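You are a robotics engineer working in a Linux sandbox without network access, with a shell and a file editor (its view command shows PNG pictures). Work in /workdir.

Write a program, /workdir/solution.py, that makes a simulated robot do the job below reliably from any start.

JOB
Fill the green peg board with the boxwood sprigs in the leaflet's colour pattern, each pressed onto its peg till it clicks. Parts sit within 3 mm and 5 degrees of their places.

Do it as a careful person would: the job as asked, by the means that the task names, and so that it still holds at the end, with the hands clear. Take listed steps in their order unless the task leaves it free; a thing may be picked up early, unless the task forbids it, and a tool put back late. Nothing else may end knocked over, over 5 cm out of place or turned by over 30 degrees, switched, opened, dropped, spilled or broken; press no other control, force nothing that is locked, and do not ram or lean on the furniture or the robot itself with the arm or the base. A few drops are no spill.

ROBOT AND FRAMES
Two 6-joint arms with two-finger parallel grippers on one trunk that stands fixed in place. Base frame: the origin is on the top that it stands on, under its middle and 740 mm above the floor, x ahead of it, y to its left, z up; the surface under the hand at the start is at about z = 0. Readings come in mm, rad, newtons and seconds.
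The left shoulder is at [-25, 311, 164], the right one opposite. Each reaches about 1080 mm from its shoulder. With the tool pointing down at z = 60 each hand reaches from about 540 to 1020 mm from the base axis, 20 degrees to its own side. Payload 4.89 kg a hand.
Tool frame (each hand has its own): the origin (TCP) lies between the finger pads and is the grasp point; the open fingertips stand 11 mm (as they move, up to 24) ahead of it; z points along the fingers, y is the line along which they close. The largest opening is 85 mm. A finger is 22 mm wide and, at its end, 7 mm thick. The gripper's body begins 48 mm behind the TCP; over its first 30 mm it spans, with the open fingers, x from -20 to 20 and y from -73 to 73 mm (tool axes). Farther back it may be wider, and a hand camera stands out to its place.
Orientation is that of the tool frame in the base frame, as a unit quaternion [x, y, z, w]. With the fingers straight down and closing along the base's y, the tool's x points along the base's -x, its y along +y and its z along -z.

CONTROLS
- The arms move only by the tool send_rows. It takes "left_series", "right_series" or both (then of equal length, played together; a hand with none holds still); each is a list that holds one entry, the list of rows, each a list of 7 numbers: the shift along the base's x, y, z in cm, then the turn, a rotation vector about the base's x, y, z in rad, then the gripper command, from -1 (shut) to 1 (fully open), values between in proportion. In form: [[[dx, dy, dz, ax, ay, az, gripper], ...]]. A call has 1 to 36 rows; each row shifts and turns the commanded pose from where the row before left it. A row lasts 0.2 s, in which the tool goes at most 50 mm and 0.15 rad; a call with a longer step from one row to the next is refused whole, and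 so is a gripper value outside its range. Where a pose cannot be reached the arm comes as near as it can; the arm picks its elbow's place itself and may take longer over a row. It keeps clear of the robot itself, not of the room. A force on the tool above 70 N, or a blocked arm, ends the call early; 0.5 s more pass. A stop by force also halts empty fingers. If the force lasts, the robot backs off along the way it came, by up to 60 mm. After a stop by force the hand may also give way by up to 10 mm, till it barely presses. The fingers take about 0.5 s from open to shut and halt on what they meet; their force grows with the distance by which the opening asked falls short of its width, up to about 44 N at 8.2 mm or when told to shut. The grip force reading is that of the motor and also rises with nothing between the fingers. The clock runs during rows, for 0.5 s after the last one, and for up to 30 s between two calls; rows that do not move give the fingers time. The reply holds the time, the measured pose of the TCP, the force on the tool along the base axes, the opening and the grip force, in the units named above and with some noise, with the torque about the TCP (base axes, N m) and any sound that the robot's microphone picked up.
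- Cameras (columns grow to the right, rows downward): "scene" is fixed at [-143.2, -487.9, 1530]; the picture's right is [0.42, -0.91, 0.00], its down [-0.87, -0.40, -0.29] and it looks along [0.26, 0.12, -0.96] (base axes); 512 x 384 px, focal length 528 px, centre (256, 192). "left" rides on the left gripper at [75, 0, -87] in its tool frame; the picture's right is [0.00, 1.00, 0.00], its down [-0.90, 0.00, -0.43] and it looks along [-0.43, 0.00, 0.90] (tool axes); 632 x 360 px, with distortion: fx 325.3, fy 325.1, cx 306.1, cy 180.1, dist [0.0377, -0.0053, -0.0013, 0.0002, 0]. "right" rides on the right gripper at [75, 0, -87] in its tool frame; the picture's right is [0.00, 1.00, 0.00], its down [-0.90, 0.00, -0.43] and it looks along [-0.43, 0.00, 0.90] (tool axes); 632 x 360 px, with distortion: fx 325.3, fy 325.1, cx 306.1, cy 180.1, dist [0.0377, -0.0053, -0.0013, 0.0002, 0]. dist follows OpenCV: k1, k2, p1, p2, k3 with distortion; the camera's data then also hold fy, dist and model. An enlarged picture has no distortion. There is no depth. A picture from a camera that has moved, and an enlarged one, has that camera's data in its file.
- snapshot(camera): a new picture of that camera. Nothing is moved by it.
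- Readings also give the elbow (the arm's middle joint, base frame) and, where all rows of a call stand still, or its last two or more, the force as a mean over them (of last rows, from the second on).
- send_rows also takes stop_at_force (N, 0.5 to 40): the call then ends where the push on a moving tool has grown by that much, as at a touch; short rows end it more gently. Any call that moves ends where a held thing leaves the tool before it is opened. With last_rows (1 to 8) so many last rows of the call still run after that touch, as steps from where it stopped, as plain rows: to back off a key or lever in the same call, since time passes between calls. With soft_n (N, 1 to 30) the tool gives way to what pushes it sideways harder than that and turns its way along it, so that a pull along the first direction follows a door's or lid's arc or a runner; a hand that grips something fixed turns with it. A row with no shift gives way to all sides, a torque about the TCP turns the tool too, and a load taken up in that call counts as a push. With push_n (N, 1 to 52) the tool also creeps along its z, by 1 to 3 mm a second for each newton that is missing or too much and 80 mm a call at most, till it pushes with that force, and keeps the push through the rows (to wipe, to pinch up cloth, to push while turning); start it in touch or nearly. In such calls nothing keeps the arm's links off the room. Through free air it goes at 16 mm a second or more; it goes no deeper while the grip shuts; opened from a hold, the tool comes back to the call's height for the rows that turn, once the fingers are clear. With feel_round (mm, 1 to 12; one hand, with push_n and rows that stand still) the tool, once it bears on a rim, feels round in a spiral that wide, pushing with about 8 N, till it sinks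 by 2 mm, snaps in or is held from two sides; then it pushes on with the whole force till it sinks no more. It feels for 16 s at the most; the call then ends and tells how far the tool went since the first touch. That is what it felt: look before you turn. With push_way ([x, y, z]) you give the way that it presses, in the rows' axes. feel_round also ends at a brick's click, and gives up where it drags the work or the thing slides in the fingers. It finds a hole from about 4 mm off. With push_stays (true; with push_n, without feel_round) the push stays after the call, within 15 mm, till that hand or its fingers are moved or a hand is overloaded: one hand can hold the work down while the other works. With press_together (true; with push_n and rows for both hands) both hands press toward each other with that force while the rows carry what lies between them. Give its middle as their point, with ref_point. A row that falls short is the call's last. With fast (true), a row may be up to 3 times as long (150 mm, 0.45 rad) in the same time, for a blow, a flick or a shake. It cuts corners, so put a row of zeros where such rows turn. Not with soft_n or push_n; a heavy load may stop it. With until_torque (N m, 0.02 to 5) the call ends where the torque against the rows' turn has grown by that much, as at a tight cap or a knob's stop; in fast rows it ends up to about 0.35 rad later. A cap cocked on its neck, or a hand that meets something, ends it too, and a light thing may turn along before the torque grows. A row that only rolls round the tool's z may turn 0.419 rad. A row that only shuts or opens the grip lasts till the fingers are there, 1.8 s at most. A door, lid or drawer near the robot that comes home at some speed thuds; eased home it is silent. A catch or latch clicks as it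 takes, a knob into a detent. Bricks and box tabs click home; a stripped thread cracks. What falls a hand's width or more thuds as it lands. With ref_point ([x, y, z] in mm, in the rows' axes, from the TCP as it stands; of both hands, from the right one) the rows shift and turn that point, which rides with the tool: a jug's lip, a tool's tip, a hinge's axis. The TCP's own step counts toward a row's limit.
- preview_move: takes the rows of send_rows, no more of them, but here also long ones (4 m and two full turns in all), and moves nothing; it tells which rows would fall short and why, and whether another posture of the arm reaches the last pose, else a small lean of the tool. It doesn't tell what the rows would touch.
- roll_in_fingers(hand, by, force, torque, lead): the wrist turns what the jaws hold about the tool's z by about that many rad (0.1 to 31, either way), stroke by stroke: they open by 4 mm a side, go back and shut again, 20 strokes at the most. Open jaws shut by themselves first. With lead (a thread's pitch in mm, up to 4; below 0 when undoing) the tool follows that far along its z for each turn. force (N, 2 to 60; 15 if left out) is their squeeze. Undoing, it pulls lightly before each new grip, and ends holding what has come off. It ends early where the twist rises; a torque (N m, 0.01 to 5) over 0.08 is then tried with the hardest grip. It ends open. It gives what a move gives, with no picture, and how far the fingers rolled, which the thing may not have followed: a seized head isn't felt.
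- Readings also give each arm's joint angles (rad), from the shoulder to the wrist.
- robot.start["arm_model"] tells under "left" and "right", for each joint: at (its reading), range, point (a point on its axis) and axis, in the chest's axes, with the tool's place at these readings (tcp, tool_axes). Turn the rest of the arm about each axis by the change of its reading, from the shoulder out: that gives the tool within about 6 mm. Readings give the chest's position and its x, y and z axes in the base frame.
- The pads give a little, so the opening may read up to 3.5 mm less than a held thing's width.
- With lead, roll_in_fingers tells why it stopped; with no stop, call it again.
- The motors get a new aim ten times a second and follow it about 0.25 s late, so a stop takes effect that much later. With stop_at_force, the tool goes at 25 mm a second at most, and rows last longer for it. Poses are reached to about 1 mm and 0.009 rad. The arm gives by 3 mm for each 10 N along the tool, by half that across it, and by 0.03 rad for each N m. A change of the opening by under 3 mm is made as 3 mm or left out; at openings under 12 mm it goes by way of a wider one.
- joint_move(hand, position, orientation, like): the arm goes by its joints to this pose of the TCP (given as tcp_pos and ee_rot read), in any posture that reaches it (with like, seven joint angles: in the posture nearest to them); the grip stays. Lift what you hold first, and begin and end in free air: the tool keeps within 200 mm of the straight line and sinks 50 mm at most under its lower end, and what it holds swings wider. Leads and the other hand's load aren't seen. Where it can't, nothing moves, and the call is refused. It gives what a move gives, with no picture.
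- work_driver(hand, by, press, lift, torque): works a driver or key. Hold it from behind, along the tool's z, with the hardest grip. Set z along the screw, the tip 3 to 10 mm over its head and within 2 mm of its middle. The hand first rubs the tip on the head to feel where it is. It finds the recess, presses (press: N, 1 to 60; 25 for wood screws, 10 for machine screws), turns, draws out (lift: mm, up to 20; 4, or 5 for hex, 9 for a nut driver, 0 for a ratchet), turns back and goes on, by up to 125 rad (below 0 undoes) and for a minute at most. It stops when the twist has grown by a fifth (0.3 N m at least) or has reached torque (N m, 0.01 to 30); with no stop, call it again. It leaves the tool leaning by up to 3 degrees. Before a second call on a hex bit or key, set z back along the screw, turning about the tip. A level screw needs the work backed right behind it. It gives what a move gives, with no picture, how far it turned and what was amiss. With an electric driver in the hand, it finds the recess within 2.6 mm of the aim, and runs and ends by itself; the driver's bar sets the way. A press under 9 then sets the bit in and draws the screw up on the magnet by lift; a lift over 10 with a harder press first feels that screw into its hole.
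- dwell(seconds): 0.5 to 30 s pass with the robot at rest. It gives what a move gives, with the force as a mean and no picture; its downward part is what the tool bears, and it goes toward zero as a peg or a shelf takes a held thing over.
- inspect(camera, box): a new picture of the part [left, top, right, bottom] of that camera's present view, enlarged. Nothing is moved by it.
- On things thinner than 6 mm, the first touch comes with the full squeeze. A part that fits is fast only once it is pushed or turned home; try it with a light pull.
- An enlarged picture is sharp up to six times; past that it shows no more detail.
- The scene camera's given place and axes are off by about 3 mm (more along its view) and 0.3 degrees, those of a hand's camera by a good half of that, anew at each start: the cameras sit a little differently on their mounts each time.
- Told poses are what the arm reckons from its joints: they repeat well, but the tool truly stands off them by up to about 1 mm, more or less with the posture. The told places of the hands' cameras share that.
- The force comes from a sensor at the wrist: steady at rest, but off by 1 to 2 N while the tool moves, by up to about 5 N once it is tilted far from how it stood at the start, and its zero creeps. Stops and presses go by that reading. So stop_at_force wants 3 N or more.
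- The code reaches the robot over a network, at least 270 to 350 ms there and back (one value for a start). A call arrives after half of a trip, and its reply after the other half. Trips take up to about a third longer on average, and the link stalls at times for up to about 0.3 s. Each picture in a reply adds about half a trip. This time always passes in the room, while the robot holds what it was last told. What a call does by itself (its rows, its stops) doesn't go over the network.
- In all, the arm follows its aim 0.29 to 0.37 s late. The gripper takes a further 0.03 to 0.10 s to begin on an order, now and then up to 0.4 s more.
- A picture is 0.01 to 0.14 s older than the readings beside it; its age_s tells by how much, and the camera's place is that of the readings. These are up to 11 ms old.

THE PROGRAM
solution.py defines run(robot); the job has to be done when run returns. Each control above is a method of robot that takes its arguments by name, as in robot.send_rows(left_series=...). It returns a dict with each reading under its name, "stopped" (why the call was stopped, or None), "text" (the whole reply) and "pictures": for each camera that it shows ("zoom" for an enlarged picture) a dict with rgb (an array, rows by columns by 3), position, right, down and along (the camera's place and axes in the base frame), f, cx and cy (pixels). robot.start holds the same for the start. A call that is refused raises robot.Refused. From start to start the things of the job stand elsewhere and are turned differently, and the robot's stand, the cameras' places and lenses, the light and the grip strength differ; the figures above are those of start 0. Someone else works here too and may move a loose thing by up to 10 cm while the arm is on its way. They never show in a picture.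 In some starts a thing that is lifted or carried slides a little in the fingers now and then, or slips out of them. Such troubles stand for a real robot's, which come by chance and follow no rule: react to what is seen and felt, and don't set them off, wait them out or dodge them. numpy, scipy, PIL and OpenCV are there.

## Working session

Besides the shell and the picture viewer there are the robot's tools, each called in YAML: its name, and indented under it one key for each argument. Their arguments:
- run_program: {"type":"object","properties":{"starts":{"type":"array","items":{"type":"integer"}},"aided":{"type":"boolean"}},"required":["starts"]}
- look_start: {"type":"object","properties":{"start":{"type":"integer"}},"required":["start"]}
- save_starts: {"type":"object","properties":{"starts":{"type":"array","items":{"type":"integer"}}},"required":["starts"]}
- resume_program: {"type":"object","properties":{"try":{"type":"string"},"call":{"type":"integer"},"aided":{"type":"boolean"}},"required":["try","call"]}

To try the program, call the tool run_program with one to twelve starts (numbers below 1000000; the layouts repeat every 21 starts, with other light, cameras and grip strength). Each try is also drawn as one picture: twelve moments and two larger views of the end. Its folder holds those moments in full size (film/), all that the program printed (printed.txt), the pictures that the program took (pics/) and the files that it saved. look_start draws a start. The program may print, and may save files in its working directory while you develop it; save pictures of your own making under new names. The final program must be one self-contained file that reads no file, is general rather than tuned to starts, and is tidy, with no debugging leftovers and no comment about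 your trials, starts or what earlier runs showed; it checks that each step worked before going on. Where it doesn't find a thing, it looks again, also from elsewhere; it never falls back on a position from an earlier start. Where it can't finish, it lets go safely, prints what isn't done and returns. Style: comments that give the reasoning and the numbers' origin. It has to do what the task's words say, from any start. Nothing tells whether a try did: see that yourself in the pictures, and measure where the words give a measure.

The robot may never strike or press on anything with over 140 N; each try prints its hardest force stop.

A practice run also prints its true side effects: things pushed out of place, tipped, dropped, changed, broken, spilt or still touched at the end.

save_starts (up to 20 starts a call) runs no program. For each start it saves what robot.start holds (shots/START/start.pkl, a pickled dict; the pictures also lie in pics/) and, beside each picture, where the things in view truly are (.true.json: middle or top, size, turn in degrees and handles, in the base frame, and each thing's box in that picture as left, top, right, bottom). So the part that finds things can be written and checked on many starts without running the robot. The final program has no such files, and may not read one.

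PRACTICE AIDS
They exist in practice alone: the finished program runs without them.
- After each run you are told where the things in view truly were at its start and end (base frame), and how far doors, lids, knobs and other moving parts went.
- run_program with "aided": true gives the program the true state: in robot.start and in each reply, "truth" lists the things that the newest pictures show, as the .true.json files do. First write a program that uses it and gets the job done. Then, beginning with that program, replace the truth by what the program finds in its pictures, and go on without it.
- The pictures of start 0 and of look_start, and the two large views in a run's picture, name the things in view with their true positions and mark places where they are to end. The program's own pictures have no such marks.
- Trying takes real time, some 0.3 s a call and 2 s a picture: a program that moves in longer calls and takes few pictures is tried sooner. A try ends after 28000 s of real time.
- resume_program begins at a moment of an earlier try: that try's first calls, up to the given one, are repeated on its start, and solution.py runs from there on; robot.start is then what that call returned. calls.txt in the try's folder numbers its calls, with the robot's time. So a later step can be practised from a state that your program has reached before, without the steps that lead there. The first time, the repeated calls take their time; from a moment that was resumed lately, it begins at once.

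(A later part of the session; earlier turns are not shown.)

```bash
cd /workdir && cat build.sh && wc -l src/*.py && cat src/a_vision.py
```

```text
#!/bin/sh
# build.sh [dev]: src/*.py -> solution.py
cd /workdir; cat src/a_vision.py src/b_arm.py src/c_job.py > solution.py
[ "$1" = dev ] && cat src/z_debug.py $2 >> solution.py
python3 -m py_compile solution.py && rm -rf __pycache__ && wc -l solution.py
  331 src/a_vision.py
  187 src/b_arm.py
  483 src/c_job.py
   57 src/z_debug.py
 1058 total
"""Fill the peg board with boxwood sprigs in the leaflet's colour pattern.

The right arm does all the work; the left one is only moved out of its way.

1. Read the pattern off the leaflet, find the board and the sprigs, and calibrate the hand
   camera on the pegs.
2. For each peg, in the order of the leaflet's steps: look closely at a sprig of its colour,
   squeeze the sprig's top from two sides so that it sits on a known axis, carry it over,
   sight the peg again, feel the sprig onto it and press till it clicks.
3. Look over the board and mend what is missing.

Lengths are in mm, angles in rad, forces in N; places are in the base frame.
"""
import re
from dataclasses import dataclass

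import cv2
import numpy as np
from scipy import ndimage
from scipy.optimize import least_squares
from scipy.spatial.transform import Rotation

# The board, measured in calibrated pictures. Its own x runs across the rows, away from the reader.
BOARD_SIDE = 250.0
BOARD_TOP = 16.0
PEG_TOP = 27.0
PEG_PROFILE = ((16.0, 3.2), (23.5, 3.0), (27.0, 1.4))       # (height, radius)
PEGS = np.array([(47.2 * (2 - row), 57.4 * ((count - 1) / 2 - k))
                 for row, count in enumerate((4, 3, 4, 3, 4)) for k in range(count)])

# A sprig, measured by touch: a wide body with a narrow top on it, both soft.
SPRIG_RADIUS = 25.0
SPRIG_HEIGHT = 46.0
SHOULDER = 30.5                 # height of the body
OUTLINE_HEIGHT = 16.0           # where it is widest, so where its outline from above lies
TOP_WIDTH = 23.0                # the top at rest; the full grip squashes it to about 16.5

# The leaflet is an A3 sheet on a stand. Its own origin is the middle of the lower edge and its x
# runs away from the reader. The "from above" panel is a dark square at the lower right.
SHEET_WIDTH = 420.0
SHEET_LENGTH = 300.0
SHEET_LEAN = np.radians(61)
STAND_DEPTH = 193.0
PANEL_SIDE = 103.0
PANEL_MIDDLE = (64.0, -134.0)   # up the slope, to the left


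class GiveUp(Exception):
    """The job cannot be carried on."""


def heading(angle):
    return np.array([np.cos(angle), np.sin(angle)])


def turned(points, angle):
    """Turn points about the vertical."""
    c, s = heading(angle)
    return np.asarray(points, float) @ np.array([[c, s], [-s, c]])


def at_height(points, z):
    points = np.asarray(points, float)
    return np.concatenate([points, np.broadcast_to(z, points.shape[:-1])[..., None]], -1)


def grid_round(middle, half, step):
    """A square grid of table places, indexed [x, y]."""
    ticks = np.arange(-half, half + step / 2, step)
    return np.stack(np.meshgrid(middle[0] + ticks, middle[1] + ticks, indexing="ij"), -1)


def ramp(value, low, high):
    return np.clip((value - low) / (high - low), 0, 1)


def blurred(image, sigma):
    return cv2.GaussianBlur(image, (0, 0), sigma)


def ring_mean(image, inner, outer):
    """The mean of an image over a ring round each pixel."""
    ticks = np.arange(-int(outer) - 1, int(outer) + 2)
    radius = np.hypot(ticks[:, None], ticks)
    ring = np.clip(outer + 0.5 - radius, 0, 1) * np.clip(radius + 1 - inner, 0, 1)
    return cv2.filter2D(image.astype(np.float32), -1, ring / ring.sum())


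def tints(rgb):
    """Greenness and yellowness, both 0 for grey. The added 8 calms the grain in dark pixels."""
    red, green, blue = np.moveaxis(rgb, -1, 0)
    return (green - red) / (green + red + 8), (green - blue) / (green + blue + 8)


def colour_name(rgb):
    """Sprigs measure (greenness, yellowness): green (0.4, 0.7), yellow (0, 0.8), white (0, 0.05)."""
    greenness, yellowness = tints(rgb)
    return "green" if greenness > 0.12 else "yellow" if yellowness > 0.35 else "white"


def grey_gain(picture):
    """Channel gains that turn the table, which is most of the near-grey pixels, neutral."""
    rgb = blurred(np.asarray(picture["rgb"], np.float32), 1.5)
    greenness, yellowness = tints(rgb)
    table = np.median(rgb[(abs(greenness) < 0.12) & (abs(yellowness) < 0.17) & (rgb[..., 1] > 50)], 0)
    return (table[1] / table).astype(np.float32)


class View:
    """A picture and its camera. mount is the error of the told camera pose: a shift and a turn."""

    def __init__(self, picture, gain, mount, holding=False):
        self.picture = picture
        self.holding = holding
        self.rgb = np.asarray(picture["rgb"], np.float32) * gain
        self.lens = np.array([[picture["f"], 0, picture["cx"]],
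                              [0, picture.get("fy", picture["f"]), picture["cy"]], [0, 0, 1]], float)
        self.distortion = np.array(picture.get("dist", np.zeros(5)), float)
        self.set_mount(mount)

    def set_mount(self, mount):
        told = np.array([self.picture[axis] for axis in ("right", "down", "along")], float)
        self.eye = self.picture["position"] + mount[:3] @ told
        self.axes = Rotation.from_rotvec(mount[3:]).as_matrix().T @ told

    def slopes(self, points):
        """Where points lie in the picture of an ideal camera with focal length 1."""
        local = (points - self.eye) @ self.axes.T
        return np.clip(local[..., :2] / np.maximum(local[..., 2:], 1), -1.5, 1.5)

    def pixels(self, points):
        x, y = np.moveaxis(self.slopes(points), -1, 0)
        k1, k2, p1, p2, k3 = self.distortion
        r2 = x * x + y * y
        radial = 1 + r2 * (k1 + r2 * (k2 + r2 * k3))
        bent = np.stack([x * radial + 2 * p1 * x * y + p2 * (r2 + 2 * x * x),
                         y * radial + 2 * p2 * x * y + p1 * (r2 + 2 * y * y)], -1)
        return bent * np.diag(self.lens)[:2] + self.lens[:2, 2]

    def shows(self, points):
        """Which points lie in the picture and not behind the fingers or the sprig in them."""
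        pixels = self.pixels(points)
        inside = ((pixels >= 0) & (pixels <= np.array(self.rgb.shape[1::-1]) - 1)).all(-1)
        x, y = np.moveaxis(self.slopes(points), -1, 0)
        if self.holding:
            return inside & (y < np.where(abs(x) < 0.25, -0.12, 0.12))
        # The open fingers are two wedges that rise from the picture's lower corners.
        fingers = (y > 0.12) & (abs(x) > 0.3) & ((abs(x) < 0.34 + 1.15 * y) | (y > 0.38))
        return inside & ~fingers

    def sample(self, points):
        """The picture's colours at a grid of points."""
        pixels = self.pixels(points).astype(np.float32)
        return cv2.remap(self.rgb, pixels[..., 0], pixels[..., 1], cv2.INTER_LINEAR,
                         borderMode=cv2.BORDER_REPLICATE)


@dataclass
class Leaflet:
    place: np.ndarray
    yaw: float

    def on_sheet(self, spots):
        """The points at (up the slope, to the left) on the printed side."""
        spots = np.asarray(spots, float)
        flat = turned(spots * (np.cos(SHEET_LEAN), 1), self.yaw) + self.place
        return at_height(flat, 2 + spots[..., 0] * np.sin(SHEET_LEAN))

    def on_panel(self, spots):
        """The points of the panel that picture these spots of the board."""
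        return self.on_sheet(np.asarray(spots) * PANEL_SIDE / BOARD_SIDE + PANEL_MIDDLE)

    def footprint(self):
        return self.place + turned([(x, y * SHEET_WIDTH / 2) for x in (0, STAND_DEPTH) for y in (-1, 1)],
                                   self.yaw)

    def distance(self, points):
        """How far points are outside the wedge that the sheet and its stand fill."""
        x, y = np.moveaxis(turned(points[..., :2] - self.place, -self.yaw), -1, 0)
        z = points[..., 2]
        across = np.max([z * np.cos(SHEET_LEAN) - x * np.sin(SHEET_LEAN), x - STAND_DEPTH,
                         z - SHEET_LENGTH * np.sin(SHEET_LEAN) - 4], 0)
        return np.hypot(np.maximum(across, 0), np.maximum(abs(y) - SHEET_WIDTH / 2, 0))

    def hides(self, eye, points):
        """Which points are seen through the sheet, where the printed sprigs would mislead."""
        origin, up, left = self.on_sheet([(0, 0), (1, 0), (0, 1)])
        up, left = up - origin, left - origin
        normal = np.cross(up, left)
        rays = points - eye
        with np.errstate(divide="ignore", invalid="ignore"):
            hit = eye - origin + rays * (((origin - eye) @ normal) / (rays @ normal))[..., None]
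        return ((abs(hit @ left) < SHEET_WIDTH / 2 + 3)
                & (abs(hit @ up - SHEET_LENGTH / 2) < SHEET_LENGTH / 2 + 3))


def find_leaflet(view):
    """The leaflet's pose from its panel: the one dark quadrangle that fits a square of that size."""
    green = blurred(view.rgb[..., 1], 0.7)
    paper = cv2.dilate(green, np.ones((61, 61), np.uint8))
    dark = cv2.morphologyEx((green < 0.55 * paper).astype(np.uint8), cv2.MORPH_OPEN, np.ones((3, 3), np.uint8))
    count, labels, stats, _ = cv2.connectedComponentsWithStats(dark, connectivity=4)
    corners = BOARD_SIDE / 2 * np.array([(1, 1), (1, -1), (-1, -1), (-1, 1)])
    best, least = None, 0.025       # the other, skewed drawings misfit by over 5 % of their size
    for label in range(1, count):
        if not 800 < stats[label, cv2.CC_STAT_AREA] < 30000:
            continue
        hull = cv2.convexHull(cv2.findNonZero((labels == label).astype(np.uint8)))
        size = cv2.arcLength(hull, True) / 4
        quad = cv2.approxPolyDP(hull, 0.1 * size, True)[:, 0].astype(float)
        if len(quad) != 4:
            continue
        # The camera hangs upside down: the panel's upper left corner is the picture's lower right.
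        offsets = quad - quad.mean(0)
        quad = quad[np.argsort(np.arctan2(offsets[:, 1], offsets[:, 0]) % (2 * np.pi))]
        yaw = np.arctan2(view.axes[2, 1], view.axes[2, 0])
        guess = np.r_[view.eye[:2] + 250 * heading(yaw), yaw]
        fit = least_squares(lambda q: (view.pixels(Leaflet(q[:2], q[2]).on_panel(corners)) - quad).ravel(),
                            guess, x_scale=(100, 100, 1))
        misfit = np.sqrt(np.mean(fit.fun ** 2)) / size
        if misfit < least:
            best, least = Leaflet(fit.x[:2], fit.x[2]), misfit
    return best


def read_pattern(view, leaflet):
    """The colour of each peg's sprig in the panel."""
    return [colour_name(view.sample(leaflet.on_panel(grid_round(peg, 12, 2))).mean((0, 1))) for peg in PEGS]


@dataclass
class Board:
    place: np.ndarray
    yaw: float

    def pegs(self):
        return self.place + turned(PEGS, self.yaw)

    def distance(self, places):
        """How far places lie outside the board's outline; negative inside."""
        return abs(turned(places - self.place, -self.yaw)).max(-1) - BOARD_SIDE / 2


def find_board(views, leaflet, middle):
    """The board's outline: the dull green square. Its yaw is known up to quarter turns."""
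    step = 3.0
    grid = grid_round(middle, 540, step)
    points = at_height(grid, BOARD_TOP)
    votes = np.zeros(grid.shape[:2])
    for view in views:
        greenness, yellowness = tints(blurred(view.sample(points), 1))
        # The board measures 0.06 to 0.16 and 0.26 to 0.42; the table is at 0 in both.
        dull_green = (greenness > 0.025) & (yellowness > 0.13)
        votes += np.where(dull_green, 1, -0.7) * (view.shows(points) & ~leaflet.hides(view.eye, points))
    # An opening wider than a sprig leaves the board alone.
    solid = ndimage.binary_fill_holes(ndimage.binary_closing(votes > 0, np.ones((3, 3))))
    solid = ndimage.binary_opening(solid, np.ones((21, 21)))
    labels, count = ndimage.label(solid)
    for label in range(1, count + 1):
        place, sides, degrees = cv2.minAreaRect(grid[labels == label].astype(np.float32))
        if all(abs(side - BOARD_SIDE) < 30 for side in sides):
            return Board(np.array(place), np.radians(degrees))
    return None


def find_peg(view, guess, reach):
    """The foot of a peg within reach of a guess, by its outline as seen from this camera."""
    step = 0.25
    lean = (guess - view.eye[:2]) / (view.eye[2] - BOARD_TOP)
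    half = np.ceil(6 + (PEG_TOP - BOARD_TOP) * np.abs(lean).max())
    points = at_height(grid_round(guess, half + reach, step), BOARD_TOP)
    if not view.shows(at_height(grid_round(guess, half, half), BOARD_TOP)).all():
        return None
    offsets = grid_round((0, 0), half, step)
    outline = np.zeros(offsets.shape[:2], np.float32)
    for z in np.arange(BOARD_TOP, PEG_TOP + 0.1, 0.5):
        radius = np.interp(z, *zip(*PEG_PROFILE))
        away = np.linalg.norm(offsets - lean * (z - BOARD_TOP), axis=-1)
        outline = np.maximum(outline, ramp(radius - away, -0.3, 0.3).astype(np.float32))
    # In green minus blue a peg stands out from the board on its lit and its shaded side alike.
    rgb = view.sample(points)
    vivid = rgb[..., 1] - rgb[..., 2]
    match = cv2.matchTemplate(np.minimum(vivid, 1.9 * np.median(vivid)), outline, cv2.TM_CCOEFF_NORMED)
    i, j = np.unravel_index(match.argmax(), match.shape)
    if match[i, j] < 0.7 or not (0 < i < len(match) - 1 and 0 < j < len(match) - 1):
        return None
    crest = [(c - a) / (2 * (2 * b - a - c) + 1e-9) for a, b, c in (match[i - 1:i + 2, j], match[i, j - 1:j + 2])]
    return guess - reach + step * (np.array([i, j]) + crest)


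@dataclass(eq=False)
class Sprig:
    place: np.ndarray
    colour: str
    score: float
    failures: int = 0


def leafiness(rgb, step):
    """1 on foliage, 0 on the table or the board: by a strong tint or, for white leaves, by roughness."""
    _, yellowness = tints(blurred(rgb, 1.5 / step))
    level = np.log(rgb.mean(-1) + 12)
    roughness = blurred(abs(blurred(level, 1.4 / step) - blurred(level, 4 / step)), 3 / step)
    # Sprigs have a roughness of 0.08 to 0.23, the table of about 0.02.
    return ramp(yellowness, 0.42, 0.56), ramp(roughness, 0.05, 0.1)


def find_sprigs(view, leaflet, middle, half, step):
    """The sprigs in a square of the table: discs of foliage with little of it round them."""
    grid = grid_round(middle, half, step)
    points = at_height(grid, OUTLINE_HEIGHT)
    rgb = view.sample(points)
    seen = view.shows(points) & ~leaflet.hides(view.eye, points)
    whole = ring_mean(seen, 0, 24 / step) > 0.97
    mean = ring_mean(rgb, 0, 17 / step)
    greenness, yellowness = tints(mean)
    tinted, rough = leafiness(rgb, step)
    # Shade can tint the board as strongly as a leaf, and an edge is rough too, but only along a line.
    tinted_disc = (yellowness > 0.48) & (greenness > -0.06) & (ring_mean(rough, 0, 17 / step) > 0.35)
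    # A white ring or cap with a dark hole is as rough as white foliage, which is lightest at its top.
    solid = ring_mean(rgb[..., 1], 0, 7 / step) > 0.8 * ring_mean(rgb[..., 1], 10 / step, 17 / step)
    white_disc = (abs(yellowness - 0.07) < 0.17) & (abs(greenness) < 0.08) & solid
    sprigs = []
    for foliage, radius, fitting, least in ((tinted, 23, tinted_disc, 0.5), (rough, 25, white_disc, 0.66)):
        foliage = foliage * seen
        score = ring_mean(foliage, 0, radius / step) - ring_mean(foliage, (radius + 5) / step, (radius + 13) / step)
        peaks = (score == ndimage.maximum_filter(score, int(40 / step))) & (score > least) & whole & fitting
        for i, j in np.argwhere(peaks):
            if all(np.linalg.norm(grid[i, j] - other.place) > 35 for other in sprigs):
                sprigs.append(Sprig(grid[i, j], colour_name(mean[i, j]), float(score[i, j])))
    return sprigs
```

```bash
cd /workdir && cat src/b_arm.py src/z_debug.py
```

```text
# A pose is (x, y, z, yaw, lean): where the foot of a gripped sprig is, or would be, and how the
# hand stands over it. At yaw 0 the fingers close along y and the camera is on the -x side; a
# positive lean swings the hand about the closing line so that the camera comes to the top.
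FINGERTIPS = 24.0               # ahead of the TCP when nearly shut
FINGER_HALF_WIDTH = 11.0
GRIP_HEIGHT = SHOULDER + 2      # of the fingertips over the foot: just clear of the body
CAMERA = np.array([75.0, 0.0, -87.0])
FULLY_OPEN = 85.0

# Balls (x, y, z, radius) in the tool frame that enclose fingers, knuckles, body and camera.
HAND_BALLS = np.array([(0, side * y, z, radius) for side in (-1, 1)
                       for y, z, radius in ((22, 5, 17), (38, -30, 22), (50, -62, 24))]
                      + [(0, 0, z, 45) for z in (-100, -140, -185)] + [(75, 0, -100, 35)], float)
# The wrist, from the arm model: its middle behind the TCP, its two offsets and its housings' size.
WRIST_BEHIND, WRIST_LINK, WRIST_ASIDE, WRIST_RADIUS = 242.0, 100.0, 134.0, 60.0


def pose_at(place, z, yaw, lean):
    return np.array([place[0], place[1], z, yaw, lean], float)


def raised(pose, z):
    return pose_at(pose, z, *pose[3:])


def tool_turn(yaw, lean):
    return Rotation.from_euler("ZY", [yaw, lean + np.pi])


def foot_in_tool(lean):
    """Where the foot of an upright sprig lies in the frame of a hand that grips it with this lean.

    A leaning finger reaches lowest with one corner, so the sprig's axis is put 4 mm from it."""
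    aside = -7 * np.clip(lean / np.radians(28), -1, 1)
    drop = GRIP_HEIGHT + (FINGER_HALF_WIDTH - abs(aside)) * abs(np.sin(lean))
    return np.array([aside - drop * np.sin(lean), 0, FINGERTIPS + drop * np.cos(lean)])


def tool_frame(pose):
    """The TCP and the tool's turn at a pose."""
    turn = tool_turn(*pose[3:])
    return pose[:3] - turn.apply(foot_in_tool(pose[4])), turn


def sighting(point, z, yaw, lean, angle):
    """The pose at height z whose camera sees a point at this angle from the tool's z."""
    tcp, turn = tool_frame(pose_at((0, 0), z, yaw, lean))
    eye, ray = tcp + turn.apply(CAMERA), turn.apply([-np.sin(angle), 0, np.cos(angle)])
    return pose_at(point[:2] - (eye + ray * (point[2] - eye[2]) / ray[2])[:2], z, yaw, lean)


def steps_along(start, path, step, turn_step):
    """Poses along straight legs, with the TCP's steps no longer than given."""
    poses = []
    for end in path:
        turning = np.linalg.norm(end[3:] - start[3:])
        length = np.linalg.norm(end[:3] - start[:3]) + 65 * abs(end[4] - start[4]) + 30 * abs(end[3] - start[3])
        count = int(max(length / step, turning / turn_step)) + 1
        poses += [start + (end - start) * k / count for k in range(1, count + 1)]
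        start = end
    return poses


class Arm:
    """One arm, moved by poses. Rows are relative, so it keeps track of what was last commanded."""

    def __init__(self, robot, side):
        self.robot, self.side = robot, side
        self.base = np.array(robot.start["arm_model"][side]["point"][0][:2], float)
        self.reply = robot.start
        self.opening = FULLY_OPEN
        self.sounds = ""
        self.pose = np.zeros(5)
        self.resync()

    def read(self, name):
        return np.array(self.reply[f"{self.side}_{name}"], float)

    def measured(self):
        return self.read("tcp_pos"), Rotation.from_quat(self.read("ee_rot"))

    def where(self, point_in_tool):
        tcp, turn = self.measured()
        return tcp + turn.apply(point_in_tool)

    def width(self):
        return float(self.read("grip_width"))

    def support(self):
        """The upward force on the tool."""
        return float(self.read("wrist_force")[2])

    def resync(self):
        """Take the measured pose as the commanded one, as the robot does after a stop."""
        self.aim = self.measured()
        across, closing, _ = self.aim[1].as_matrix().T
        yaw = np.arctan2(-closing[0], closing[1])
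        yaw += 2 * np.pi * np.round((self.pose[3] - yaw) / (2 * np.pi))
        lean = np.arctan2(across[2], -across[:2] @ heading(yaw))
        self.pose = np.r_[self.where(foot_in_tool(lean)), yaw, lean]

    def bearing(self, place):
        return np.arctan2(*(place[:2] - self.base)[::-1])

    def radius(self, place):
        return np.linalg.norm(place[:2] - self.base)

    def rows_to(self, poses):
        rows, (tcp, turn) = [], self.aim
        for next_tcp, next_turn in map(tool_frame, poses):
            rows.append(np.r_[(next_tcp - tcp) / 10, (next_turn * turn.inv()).as_rotvec(),
                              2 * self.opening / FULLY_OPEN - 1].tolist())
            tcp, turn = next_tcp, next_turn
        return rows

    def send(self, rows, **options):
        self.reply = self.robot.send_rows(**{f"{self.side}_series": [rows]}, **options)
        self.sounds += str(self.reply.get("heard") or "")
        if self.reply["stopped"]:
            self.resync()
        return not self.reply["stopped"]

    def move(self, path, step=40.0, **options):
        """Go through the poses; False if the robot stopped on the way."""
        poses, start = [], self.pose
        for end in path:
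            # A row of rest at each corner keeps the lagging arm from cutting it.
            poses += steps_along(start, [end], step, 0.13) + [end]
            start = end
        for first in range(0, len(poses), 36):
            part = poses[first:first + 36]
            if not self.send(self.rows_to(part), **options):
                return False
            self.pose, self.aim = part[-1], tool_frame(part[-1])
        return True

    def arrive(self, path, step=40.0):
        """Move through free air and make sure of the end: a stop can leave the command offset."""
        for _ in range(3):
            if not self.move(path, step):
                return False
            tcp, turn = self.measured()
            if np.linalg.norm(tcp - self.aim[0]) < 2 and (turn * self.aim[1].inv()).magnitude() < 0.02:
                return True
            self.resync()
            path = path[-1:]
        return False

    def grip(self, opening):
        """Set the fingers, the arm at rest; gives the width that they came to."""
        self.opening = opening
        self.send([[0.0] * 6 + [2 * opening / FULLY_OPEN - 1]] * 2)
        return self.width()

    def snag(self, path):
        """The first pose on a path that the robot would not reach, or None. Its preview knows the
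        joints and its own body, but not the room."""
        step, poses = 30.0, None
        while poses is None or len(poses) > 36:
            poses = steps_along(self.pose, path, step, step / 150)
            step *= 1.3
        try:
            reply = self.robot.preview_move(**{f"{self.side}_series": [self.rows_to(poses)]})
        except self.robot.Refused:
            return poses[0]
        row = re.search(r"row (\d+)", str(reply.get(f"{self.side} hand would fall short")))
        return poses[int(row[1]) - 1] if row else None

    def balls(self, pose):
        """Centres and radii of balls round the hand and the wrist; None if the arm can't stand so."""
        tcp, turn = tool_frame(pose)
        along = turn.apply([0, 0, 1])
        wrist = tcp - WRIST_BEHIND * along
        if self.radius(wrist) < WRIST_ASIDE + 30:
            return None
        swing = self.bearing(wrist) - np.arcsin(WRIST_ASIDE / self.radius(wrist))
        aside = np.r_[heading(swing + np.pi / 2), 0]
        link = np.cross(along, aside)
        knuckle = wrist - WRIST_LINK * link / np.linalg.norm(link)
        forearm_end = knuckle - WRIST_ASIDE * aside
        # Upper arm and forearm are 817 mm together, from a shoulder 164 mm up; joint 6 ends at 3.05.
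        if np.hypot(self.radius(forearm_end), forearm_end[2] - 164) > 790 or abs(swing - pose[3]) > 2.75:
            return None
        return (np.vstack([tcp + turn.apply(HAND_BALLS[:, :3]), wrist, knuckle, forearm_end]),
                np.r_[HAND_BALLS[:, 3], [WRIST_RADIUS] * 3])


# ======== dev only
import functools as _ft, time as _time
np.set_printoptions(suppress=True,precision=2,linewidth=200)
_N=[0]; _depth=[0]; _last=[None]
class _Proxy:
    def __init__(s,r): s.r=r; s.start=r.start; s.Refused=r.Refused
    def __getattr__(s,name):
        f=getattr(s.r,name)
        def g(**kw):
            r=f(**kw); _N[0]+=1
            if name=='send_rows':
                _last[0]=r
                print('   '*_depth[0]+f"#{_N[0]} t={r['time_s']} n={len(list(kw.values())[0][0])}",r['right_tcp_pos'],'F',r['right_wrist_force'],'T',r['right_torque'],'w',r['right_grip_width'],r.get('heard') or '', ('STOP '+str(r['stopped'])) if r['stopped'] else '')
            elif name=='preview_move':
                t=str(r.get('right hand would fall short',''))
                if t: print('   '*_depth[0]+f"#{_N[0]} preview",t[t.find('('):][:90])
            else:
                print('   '*_depth[0]+f"#{_N[0]}",name)
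            if 'truth' in r and name in ('snapshot','send_rows') and _last[0]:
                p=np.array(_last[0]['right_tcp_pos']); th=r['truth']['things'] if isinstance(r['truth'],dict) else r['truth']
                th=[t for t in th if t['name']=='boxwood sprig']
                if th:
                    t=min(th,key=lambda t:np.linalg.norm(t['centre']-p)); print('   '*_depth[0]+'  TRUE',t['centre'],'tilt',t['tilt'],'yaw',t['yaw'])
                for t in th:
                    if t['tilt']>65 and name=='snapshot': print('   '*_depth[0]+'  TILTED',t['centre'],t['tilt'],t['yaw'])
            return r
        return g
def _short(v):
    if isinstance(v,Sprig): return f"{v.colour}{v.place} s={v.score:.2f} f={v.failures}"
    if isinstance(v,(View,Job)) or hasattr(v,'__next__'): return type(v).__name__
    if isinstance(v,(list,tuple)): return '['+', '.join(_short(x) for x in v[:20])+']'
    if isinstance(v,float): return f'{v:.2f}'
    return str(v)
def _trace(name):
    f=getattr(Job,name)
    @_ft.wraps(f)
    def g(self,*a,**k):
        print('   '*_depth[0]+'>',name,*[_short(x) for x in a]); _depth[0]+=1
        try: r=f(self,*a,**k)
        finally: _depth[0]-=1
        extra=''
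        if name=='look_closely': extra=_short(a[0])
        if name=='take' and r: extra=str(self.foot-foot_in_tool(self.arm.pose[4]))+' pose '+str(self.arm.pose)
        if name=='sight_peg' and r is not None: extra='dev '+str(r-self.board.pegs()[a[0]])
        if name=='prepare': extra=f"{self.board} {self.leaflet} mount {self.mount[:3]} {np.degrees(self.mount[3:])} {''.join(c[0] for c in self.pattern)} n={len(self.sprigs)} "+_short(self.sprigs)
        print('   '*_depth[0]+'<',name,_short(r),extra); return r
    setattr(Job,name,g)
for _n in ('prepare fill choose fetch look_closely take put_down plant sight_peg feel_for_peg press_home find_board_again set_up fit_board '
           'stand_up check_board tip_over clear_peg recover sort_out').split():
    if hasattr(Job,_n): _trace(_n)
_run=run
def run(robot):
    t=_time.time()
    try: _run(_Proxy(robot))
    finally: print('REAL',round(_time.time()-t),'cpu',round(_time.process_time())); print(' '*2500)
```

```bash
cd /workdir && cat src/c_job.py
```

```text
CARRY = 75.0                    # foot height on the way: over the sprigs on the board, which end at 62
HOVER = 85.0                    # foot height for close pictures
HIGH = 345.0                    # over the leaflet
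APPROACH_OPENING = 48.0         # 12 mm a side round the top, and still clear of the neighbours
LOOSE_OPENING = 38.0
PRESS_LIMIT = 50.0              # push fits need up to 45 N
LEANS = np.radians([0, 15, 28, 38, 50, 62])     # past 62 degrees the hand would brush other sprigs
# How near the arm's base axis a sprig can be gripped with these leans, from the robot's previews.
NEAREST = (205, 162, 128, 120, 115, 111)
# Survey poses (x and y from the arm's base, yaw and lean in degrees). At a lean of 25 degrees
# the camera looks straight down. The second set looks past whatever hid a sprig in the first.
SURVEYS = (((270, 0, 0, 25), (330, -290, -10, -8), (10, -270, -88, 25), (50, 270, 80, 25),
            (170, 470, 65, 15), (330, 430, 10, -8)),
           ((330, 560, 20, -15), (130, 600, 75, 25), (200, 200, 45, 25), (300, 130, 0, 10),
            (300, -130, 0, 10), (200, -200, -45, 25), (340, -380, 0, -18), (90, -370, -75, 15)))
# The socket finds the peg from about 1.8 mm off, so tries 2.4 mm apart leave no gap.
SEARCH = [np.zeros(2)] + [radius * heading(2 * np.pi * k / count)
                          for radius, count in ((2.4, 6), (4.6, 12)) for k in range(count)]


class Job:
    def __init__(self, robot):
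        self.robot = robot
        self.arm = Arm(robot, "right")
        self.gain = np.ones(3, np.float32)
        self.mount = np.zeros(6)
        self.leaflet = None
        self.board = None
        self.pattern = []
        self.filled = set()
        self.sprigs = []                # the loose ones
        self.table = []                 # places where things were seen to stand
        self.foot = None                # of the held sprig, in the tool frame

    # ---- Moving among the things

    def room_to_base(self, place, lean):
        return self.arm.radius(place) - np.interp(lean, LEANS, NEAREST)

    def leans_for(self, place):
        """The leans that leave some room to the arm's base, the least first."""
        return [lean for lean in LEANS[:-1] if self.room_to_base(place, lean) > 8] + [LEANS[-1]]

    def is_clear(self, pose):
        """Whether the hand, and a sprig in it, keep off the leaflet, the wall and the arm's base."""
        balls = self.arm.balls(pose)
        if balls is None or self.room_to_base(pose, pose[4]) < 0:
            return False
        if self.leaflet is None:
            return True
        centres, radii = balls
        # The wall lies somewhere beyond the farthest thing that stands on the table.
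        wall = max(place[0] for place in self.table)
        sprig = pose[:3] + (0, 0, SPRIG_HEIGHT / 2)
        return ((self.leaflet.distance(centres) > radii + 8).all() and (centres[:, 0] + radii < wall).all()
                and (pose[2] < HOVER / 2 or self.leaflet.distance(sprig) > SPRIG_RADIUS + 3))

    def is_clear_along(self, start, path):
        return all(map(self.is_clear, steps_along(start, path, 20, 0.2)))

    def in_the_open(self, pose):
        """The nearest pose that is well away from the arm's base, the mast and the leaflet."""
        place = pose[:2]
        if self.arm.radius(pose) < 280:
            place = self.arm.base + 280 * heading(self.arm.bearing(pose))
        elif self.leaflet is not None:
            place = (np.clip(pose[0], 230, self.leaflet.footprint()[:, 0].min() - 110), pose[1])
        return pose_at(place, *pose[2:])

    def route(self, goal, then=()):
        """A path to the goal that is clear and in reach, as are the poses that follow it; or None."""
        start = raised(self.arm.pose, max(self.arm.pose[2], CARRY))
        end = raised(goal, max(goal[2], CARRY))
        leave, enter = self.in_the_open(start), self.in_the_open(end)
        hub = pose_at(self.arm.base + (290, 0), max(start[2], end[2]), 0, 0)
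        for vias in ([], [enter], [leave], [leave, enter], [leave, hub, enter],
                     [raised(start, HIGH), raised(hub, HIGH), raised(end, HIGH)]):
            path = [start] * bool(start[2] > self.arm.pose[2]) + vias + [end] + [goal] * bool(end[2] > goal[2])
            if self.is_clear_along(start, vias + [end]):
                snag = self.arm.snag(path + list(then))
                if snag is None:
                    return path
                if np.linalg.norm(snag[:2] - goal[:2]) < 1:
                    break               # the trouble is at the goal itself, whatever the way there
        return None

    def travel(self, path):
        """Follow a route, more slowly with a sprig so that it would not fly far if it slipped."""
        return path is not None and self.arm.arrive(path, 44 if self.foot is None else 30)

    # ---- Looking

    def view(self):
        picture = self.robot.snapshot(camera="right")["pictures"]["right"]
        return View(picture, self.gain, self.mount, holding=self.foot is not None)

    def view_from(self, pose):
        if self.foot is None:
            self.arm.opening = FULLY_OPEN
        return self.view() if self.travel(self.route(pose)) else None

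    def view_of(self, point, height=HOVER, angle=np.radians(18)):
        """A close picture of a point, from the first pose that is clear and has a free sight."""
        bearing = self.arm.bearing(point)
        poses = [sighting(point, z, bearing + yaw, lean, angle) for z in (height, height + 70)
                 for lean in np.radians([0, 15, 28, -12]) for yaw in np.radians([0, 30, -30, 60, -60, 90, -90])]
        rim = point + at_height([SPRIG_RADIUS * heading(k) for k in range(7)], 0)
        tries = 0
        for pose in poses:
            tcp, turn = tool_frame(pose)
            if self.is_clear(pose) and not self.leaflet.hides(tcp + turn.apply(CAMERA), rim).any():
                view = self.view_from(pose)
                tries += 1
                if view is not None or tries == 8:
                    return view
        return None

    def survey_pose(self, x, y, yaw, lean):
        return pose_at(self.arm.base + (x, y), HIGH, *np.radians([yaw, lean]))

    def survey(self, poses):
        views = (self.view_from(self.survey_pose(*pose)) for pose in poses)
        return [view for view in views if view is not None]

    def read_leaflet(self):
        for y, yaw in ((20, 0), (150, 0), (-110, 0), (300, 10), (-220, -10), (150, 30)):
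            view = self.view_from(raised(self.survey_pose(270, y, yaw, -20), HIGH - 60))
            leaflet = view and find_leaflet(view)
            if leaflet:
                self.leaflet = leaflet
                self.table += list(leaflet.footprint())
                self.pattern = read_pattern(view, leaflet)
                return
        raise GiveUp("the leaflet was not found")

    def note_sprigs(self, view, middle, half, step):
        """Bring the list of loose sprigs up to date with a picture; gives those that it shows."""
        shown = []
        for new in find_sprigs(view, self.leaflet, middle, half, step):
            if any(np.linalg.norm(new.place - peg) < 30 for peg in self.board.pegs()[list(self.filled)]):
                continue
            known = [old for old in self.sprigs if np.linalg.norm(old.place - new.place) < 32]
            if known:
                known[0].place, known[0].colour, known[0].score = new.place, new.colour, new.score
            else:
                self.sprigs.append(new)
            shown.append(known[0] if known else new)
            self.table.append(new.place + (SPRIG_RADIUS - 8, 0))
        return shown

    def note_survey(self, views):
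        for view in views:
            self.note_sprigs(view, self.arm.base + (300, 80), 600, 2.0)

    def sight_pegs(self, view, board, reach):
        """The free pegs that a picture shows from no more than 35 degrees off the vertical."""
        near = [(index, peg) for index, peg in enumerate(board.pegs()) if index not in self.filled
                and np.linalg.norm(peg - view.eye[:2]) < 0.7 * (view.eye[2] - BOARD_TOP)]
        found = {index: find_peg(view, peg, reach) for index, peg in near}
        return {index: place for index, place in found.items() if place is not None}

    def fit_board(self, board, views, reach, calibrate):
        """Fit the peg lattice, and if asked the camera's mount, to pictures; None if it won't fit."""
        seen = [(view, index, view.slopes(at_height(place, BOARD_TOP)))
                for view in views for index, place in self.sight_pegs(view, board, reach).items()]
        if len(seen) < (20 if calibrate else 1):
            return None

        def misfit(guess):
            """Each term over its expected error: 0.001 rad a peg, 2 mm and 0.004 rad for the mount."""
            pegs = at_height(Board(guess[:2], guess[2]).pegs(), BOARD_TOP)
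            mount = guess[3:] if calibrate else self.mount
            for view in views:
                view.set_mount(mount)
            errors = [(view.slopes(pegs[index]) - slopes) / 0.001 for view, index, slopes in seen]
            return np.r_[np.ravel(errors), (guess[2] - board.yaw) / 0.03, guess[3:6] / 2, guess[6:] / 0.004]

        fit = least_squares(misfit, np.r_[board.place, board.yaw, np.zeros(6)], loss="soft_l1",
                            x_scale=[1, 1, 0.01, 1, 1, 1, 0.005, 0.005, 0.005])
        if np.median(abs(fit.fun[:-7])) > 3:
            return None
        if calibrate:
            self.mount = fit.x[3:]
        return Board(fit.x[:2], fit.x[2])

    def set_up(self, views):
        """Find the board and calibrate the camera: the error of its mount turns with the hand."""
        outline = find_board(views, self.leaflet, self.arm.base + (300, 80))
        if outline is None:
            return False
        spot = self.in_the_open(pose_at(outline.place, HOVER, 0, 0))
        views = [self.view_from(pose_at(spot, z, self.arm.bearing(spot) + yaw, 0))
                 for z, yaw in ((HOVER + 50, -2.5), (HOVER, -1.6), (HOVER + 50, -0.5), (HOVER, 0.5), (HOVER, 1.7))]
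        views = [view for view in views if view is not None]
        # Of the square's four turns, those two face the reader; only one has its pegs in the lattice.
        quarter = np.pi / 2
        first = self.leaflet.yaw - quarter + (outline.yaw - self.leaflet.yaw) % quarter
        boards = [Board(outline.place, yaw) for yaw in (first, first + quarter)]
        board = max(boards, key=lambda board: sum(len(self.sight_pegs(view, board, 10)) for view in views))
        self.board = self.fit_board(board, views, 10, calibrate=True)
        return self.board is not None

    def find_board_again(self):
        """The board is not where it was: take its outline from above, then its free pegs."""
        middle = at_height(self.board.place, BOARD_TOP)
        for shifts in (((0, 0), (70, 0)), ((-60, 60), (0, -90), (90, 0))):
            views = [self.view_of(middle + (*shift, 0), HIGH, np.radians(10)) for shift in shifts]
            outline = find_board([view for view in views if view], self.leaflet, self.board.place)
            if outline:
                turn = (outline.yaw - self.board.yaw + np.pi / 4) % (np.pi / 2) - np.pi / 4
                self.board = Board(outline.place, self.board.yaw + turn)
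                return

    # ---- Gripping

    def grips(self, place, z, leans):
        """Clear gripping poses at a place, those first that face away from the arm's base."""
        for lean in leans:
            # Near the base there is room only for a hand that points at it.
            spread = 120 if self.arm.radius(place) > 232 else 15
            for yaw in np.radians(10 + np.array(sorted(range(-spread, spread + 1, 15), key=abs))):
                pose = pose_at(place, z, self.arm.bearing(place) + yaw, lean)
                if self.is_clear(pose) and self.is_clear_along(pose, [raised(pose, CARRY)]):
                    yield pose

    def crossed_grips(self, place, z, lean):
        """Pairs of an upright first squeeze and a final grip at right angles to it."""
        if self.arm.radius(place) < 232:        # the upright hand can't turn freely nearer than that
            return
        for grip in self.grips(place, z, [lean]):
            for turn in (-np.pi / 2, np.pi / 2):
                squeeze = pose_at(place, z, grip[3] + turn, 0)
                if self.is_clear_along(raised(squeeze, CARRY), [squeeze, grip]):
                    yield [squeeze, grip]

    def pinch(self):
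        """Shut the fingers; whether they have a sprig's top between them."""
        return 13 < self.arm.grip(0) < TOP_WIDTH - 2

    def back_off(self):
        """Let go, rise, and forget the hold."""
        self.foot = None
        self.arm.grip(max(self.arm.width() + 14, LOOSE_OPENING) if self.arm.width() < 70 else FULLY_OPEN)
        self.arm.arrive([raised(self.arm.pose, max(self.arm.pose[2], HOVER))])

    def take(self, sprig, choices):
        """Grip a sprig by the first choice of poses in reach; each pose centres it along one line."""
        arm = self.arm
        arm.opening = APPROACH_OPENING
        for _, poses in zip(range(12), choices):
            path = self.route(raised(poses[0], poses[0][2] + 22), then=poses + [raised(poses[-1], CARRY)])
            if path is not None:
                break
        else:
            return False
        if not (self.travel(path) and arm.move(poses[:1], step=5, stop_at_force=8)):
            self.back_off()
            return False
        lines = []
        for pose in poses:
            if lines:
                arm.grip(LOOSE_OPENING)
            if not ((not lines or arm.move([pose])) and self.pinch()):
                self.back_off()
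                return False
            # The top now lies in the plane midway between the pads.
            top = arm.where(foot_in_tool(pose[4])) + tool_error(arm, pose, SHOULDER + 7)
            lines.append((heading(pose[3] + np.pi / 2), top[:2]))
        if len(lines) == 1:
            lines.append((heading(pose[3]), sprig.place))
        axis = np.linalg.solve([normal for normal, _ in lines], [normal @ point for normal, point in lines])
        tcp, turn = arm.measured()
        self.foot = turn.inv().apply(at_height(axis, pose[2]) - tcp) * (1, 0, 1)
        self.sprigs.remove(sprig)
        return True

    def still_holds(self):
        if self.arm.width() < 10:
            self.foot = None
        return self.foot is not None

    def free_spots(self, near):
        """Places with room for the hand, between things that stand on the table, nearest first."""
        hull = cv2.convexHull(np.array(self.table, np.float32))
        spots = [spot for spot in grid_round(self.arm.base + (260, 80), 500, 20).reshape(-1, 2)
                 if 270 < self.arm.radius(spot) < 600 and spot[0] > 160 and self.board.distance(spot) > 55
                 and self.leaflet.distance(at_height(spot, 0)) > 90 and np.linalg.norm(spot) > 220
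                 and cv2.pointPolygonTest(hull, tuple(map(float, spot)), True) > 0
                 and all(np.linalg.norm(spot - sprig.place) > 75 for sprig in self.sprigs)]
        return sorted(spots, key=lambda spot: np.linalg.norm(spot - near[:2]))

    def put_down(self, colour, lean, next_lean):
        """Stand the held sprig on the table where it can be gripped afresh with next_lean."""
        tried = []
        for spot in self.free_spots(self.arm.pose):
            if len(tried) == 6 or not self.still_holds():
                break
            if any(np.linalg.norm(spot - other) < 60 for other in tried):
                continue
            pose = next(self.grips(spot, 0, [lean]), None)
            if pose is None or next(self.crossed_grips(spot, 0, next_lean), None) is None:
                continue
            tried.append(spot)
            if not self.travel(self.route(raised(pose, CARRY), then=[pose])):
                continue
            # A touch higher up than a slid sprig could explain means that something is in the way.
            self.arm.move([raised(pose, -1)], step=5, stop_at_force=6)
            if self.still_holds() and self.arm.pose[2] < 14:
                self.back_off()
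                self.sprigs.append(Sprig(spot, colour, 1.0))
                return self.sprigs[-1]
            self.arm.arrive([raised(pose, CARRY)])
        if self.still_holds():
            raise GiveUp("there is no free place to put a sprig down")
        return None

    def look_closely(self, sprig):
        """Measure a sprig anew just before gripping it, since someone may have moved it."""
        view = self.view_of(at_height(sprig.place, OUTLINE_HEIGHT))
        if view is None:
            return False
        if sprig not in self.note_sprigs(view, sprig.place, 130, 1.0):
            self.sprigs.remove(sprig)
            return False
        return True

    def choose(self, colour, lean):
        """A loose sprig of this colour, by preference one that can be gripped as needed."""
        for poses in ((),) + SURVEYS:
            self.note_survey(self.survey(poses))
            sprigs = [sprig for sprig in self.sprigs if sprig.colour == colour and sprig.failures < 4]
            if sprigs:
                return min(sprigs, key=lambda sprig: (
                    sprig.failures, next(self.crossed_grips(sprig.place, 0, lean), None) is None, -sprig.score))
        return None

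    def fetch(self, sprig, colour, lean):
        """Take a sprig, centred; one in a tight corner is first moved to where there is room."""
        for _ in range(2):
            if not (self.look_closely(sprig) and sprig.colour == colour):
                break
            if self.take(sprig, self.crossed_grips(sprig.place, 0, lean)):
                return True
            leans = sorted(self.leans_for(sprig.place) + list(-LEANS[1:3]), key=abs)
            if not self.take(sprig, ([pose] for pose in self.grips(sprig.place, 0, leans))):
                break
            sprig = self.put_down(colour, self.arm.pose[4], lean)
            if sprig is None:
                return False
        sprig.failures += 1
        return False

    # ---- Pressing on

    def stance(self, peg):
        """The yaw and the least lean with which the hand can work at a peg, with room to search."""
        return self.arm.bearing(peg) + np.radians(10), self.leans_for(peg)[0]

    def sight_peg(self, index, lean):
        """Where a peg is, seen past the held sprig from nearly the posture of the press.

        The arm's own error of up to 1 mm is then the same in the picture as in the press."""
        for attempt in range(3):
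            peg = self.board.pegs()[index]
            yaw = self.stance(peg)[0]
            pose = sighting(at_height(peg, BOARD_TOP), HOVER, yaw, min(lean, LEANS[2]), np.radians(10))
            view = self.view_from(pose)
            if not self.still_holds():
                return None
            place = view and find_peg(view, peg, 8)
            if place is not None:
                if np.linalg.norm(place - peg) > 2:
                    self.board = self.fit_board(self.board, [view], 10, calibrate=False) or self.board
                return place
            if attempt < 2:
                self.find_board_again()
        return None

    def feel_for_peg(self, place, yaw, lean):
        """Lower the sprig till its socket has taken the peg's tip; the pose there, or None."""
        arm = self.arm
        for offset in SEARCH:
            above = pose_at(place + offset, PEG_TOP + 4, yaw, lean)
            if not (arm.move([raised(arm.pose, above[2]), above], step=3) and self.still_holds()):
                return None
            unloaded = arm.support()
            error = place + offset - arm.where(self.foot)[:2]
            above[:2] += error
            # 4.5 mm down, a sprig that stands on the peg's tip bears about 13 N.
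            if not arm.move([above, raised(above, PEG_TOP - 4.5)], step=1.5):
                return None
            if arm.support() - unloaded < 6 or arm.width() > TOP_WIDTH - 2:
                return arm.pose
        return None

    def press_home(self, pose):
        """Press harder step by step till the click; the arm gives about 1 mm for each 3 N."""
        arm = self.arm
        for depth in range(2, 24, 3):
            if "snap" in arm.sounds or arm.support() > PRESS_LIMIT:
                break
            if not arm.move([raised(pose, BOARD_TOP - depth)], step=2):
                break
        arm.move([raised(pose, arm.pose[2] + max(arm.support(), 0) / 3)], step=3)
        return "snap" in arm.sounds

    def plant(self, index, lean):
        """Put the held sprig on a peg; whether it clicked."""
        place = self.sight_peg(index, lean)
        if place is None:
            return False
        yaw = self.stance(place)[0]
        above = pose_at(place, PEG_TOP + 14, yaw, lean)
        self.arm.sounds = ""
        if not (self.travel(self.route(above, then=[raised(above, BOARD_TOP)])) and self.still_holds()):
            return False
        pose = self.feel_for_peg(place, yaw, lean)
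        if pose is None or not self.press_home(pose):
            return False
        self.back_off()
        return True

    def fill(self, index):
        colour = self.pattern[index]
        for _ in range(12):
            lean = self.stance(self.board.pegs()[index])[1]
            sprig = self.choose(colour, lean)
            if sprig is None:
                return
            if not self.fetch(sprig, colour, lean):
                continue
            if self.plant(index, lean):
                self.filled.add(index)
                return
            if self.still_holds():
                self.put_down(colour, lean, lean)

    # ---- The whole job

    def prepare(self):
        left = Arm(self.robot, "left")
        parked = pose_at(left.base + (340, 30), HIGH, 0, 0)
        if not (left.arrive([raised(left.pose, HIGH), parked]) and self.arm.arrive([raised(self.arm.pose, HIGH)])):
            raise GiveUp("the hands could not be raised")
        middle = self.view_from(self.survey_pose(*SURVEYS[0][0]))
        if middle is None:
            raise GiveUp("the hand could not get over the table")
        self.gain = grey_gain(middle.picture)
        self.read_leaflet()
        views = [View(middle.picture, self.gain, self.mount)] + self.survey(SURVEYS[0][1:])
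        if not self.set_up(views):
            views = self.survey(SURVEYS[1])
            if not self.set_up(views):
                raise GiveUp("the board and its pegs were not found")
        for view in views:
            view.set_mount(self.mount)
        self.note_survey(views)

    def work(self):
        self.prepare()
        # The leaflet's steps go from the rarest colour to the commonest. Within a colour the pegs
        # that need a leaning hand come first, while there are most sprigs to choose from.
        order = sorted(range(len(PEGS)), key=lambda index: (
            self.pattern.count(self.pattern[index]), self.arm.radius(self.board.pegs()[index])))
        for index in order:
            self.fill(index)


def tool_error(arm, pose, height):
    """How a point this high on the sprig's axis is displaced by the hand's small error in turn."""
    return (arm.measured()[1] * tool_turn(*pose[3:]).inv()).apply([0, 0, height])


def run(robot):
    job = Job(robot)
    try:
        job.work()
    except GiveUp as reason:
        print(f"Stopped: {reason}.")
    if len(job.filled) < len(PEGS):
        print(f"Not done: {len(PEGS) - len(job.filled)} pegs have no sprig.")
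```

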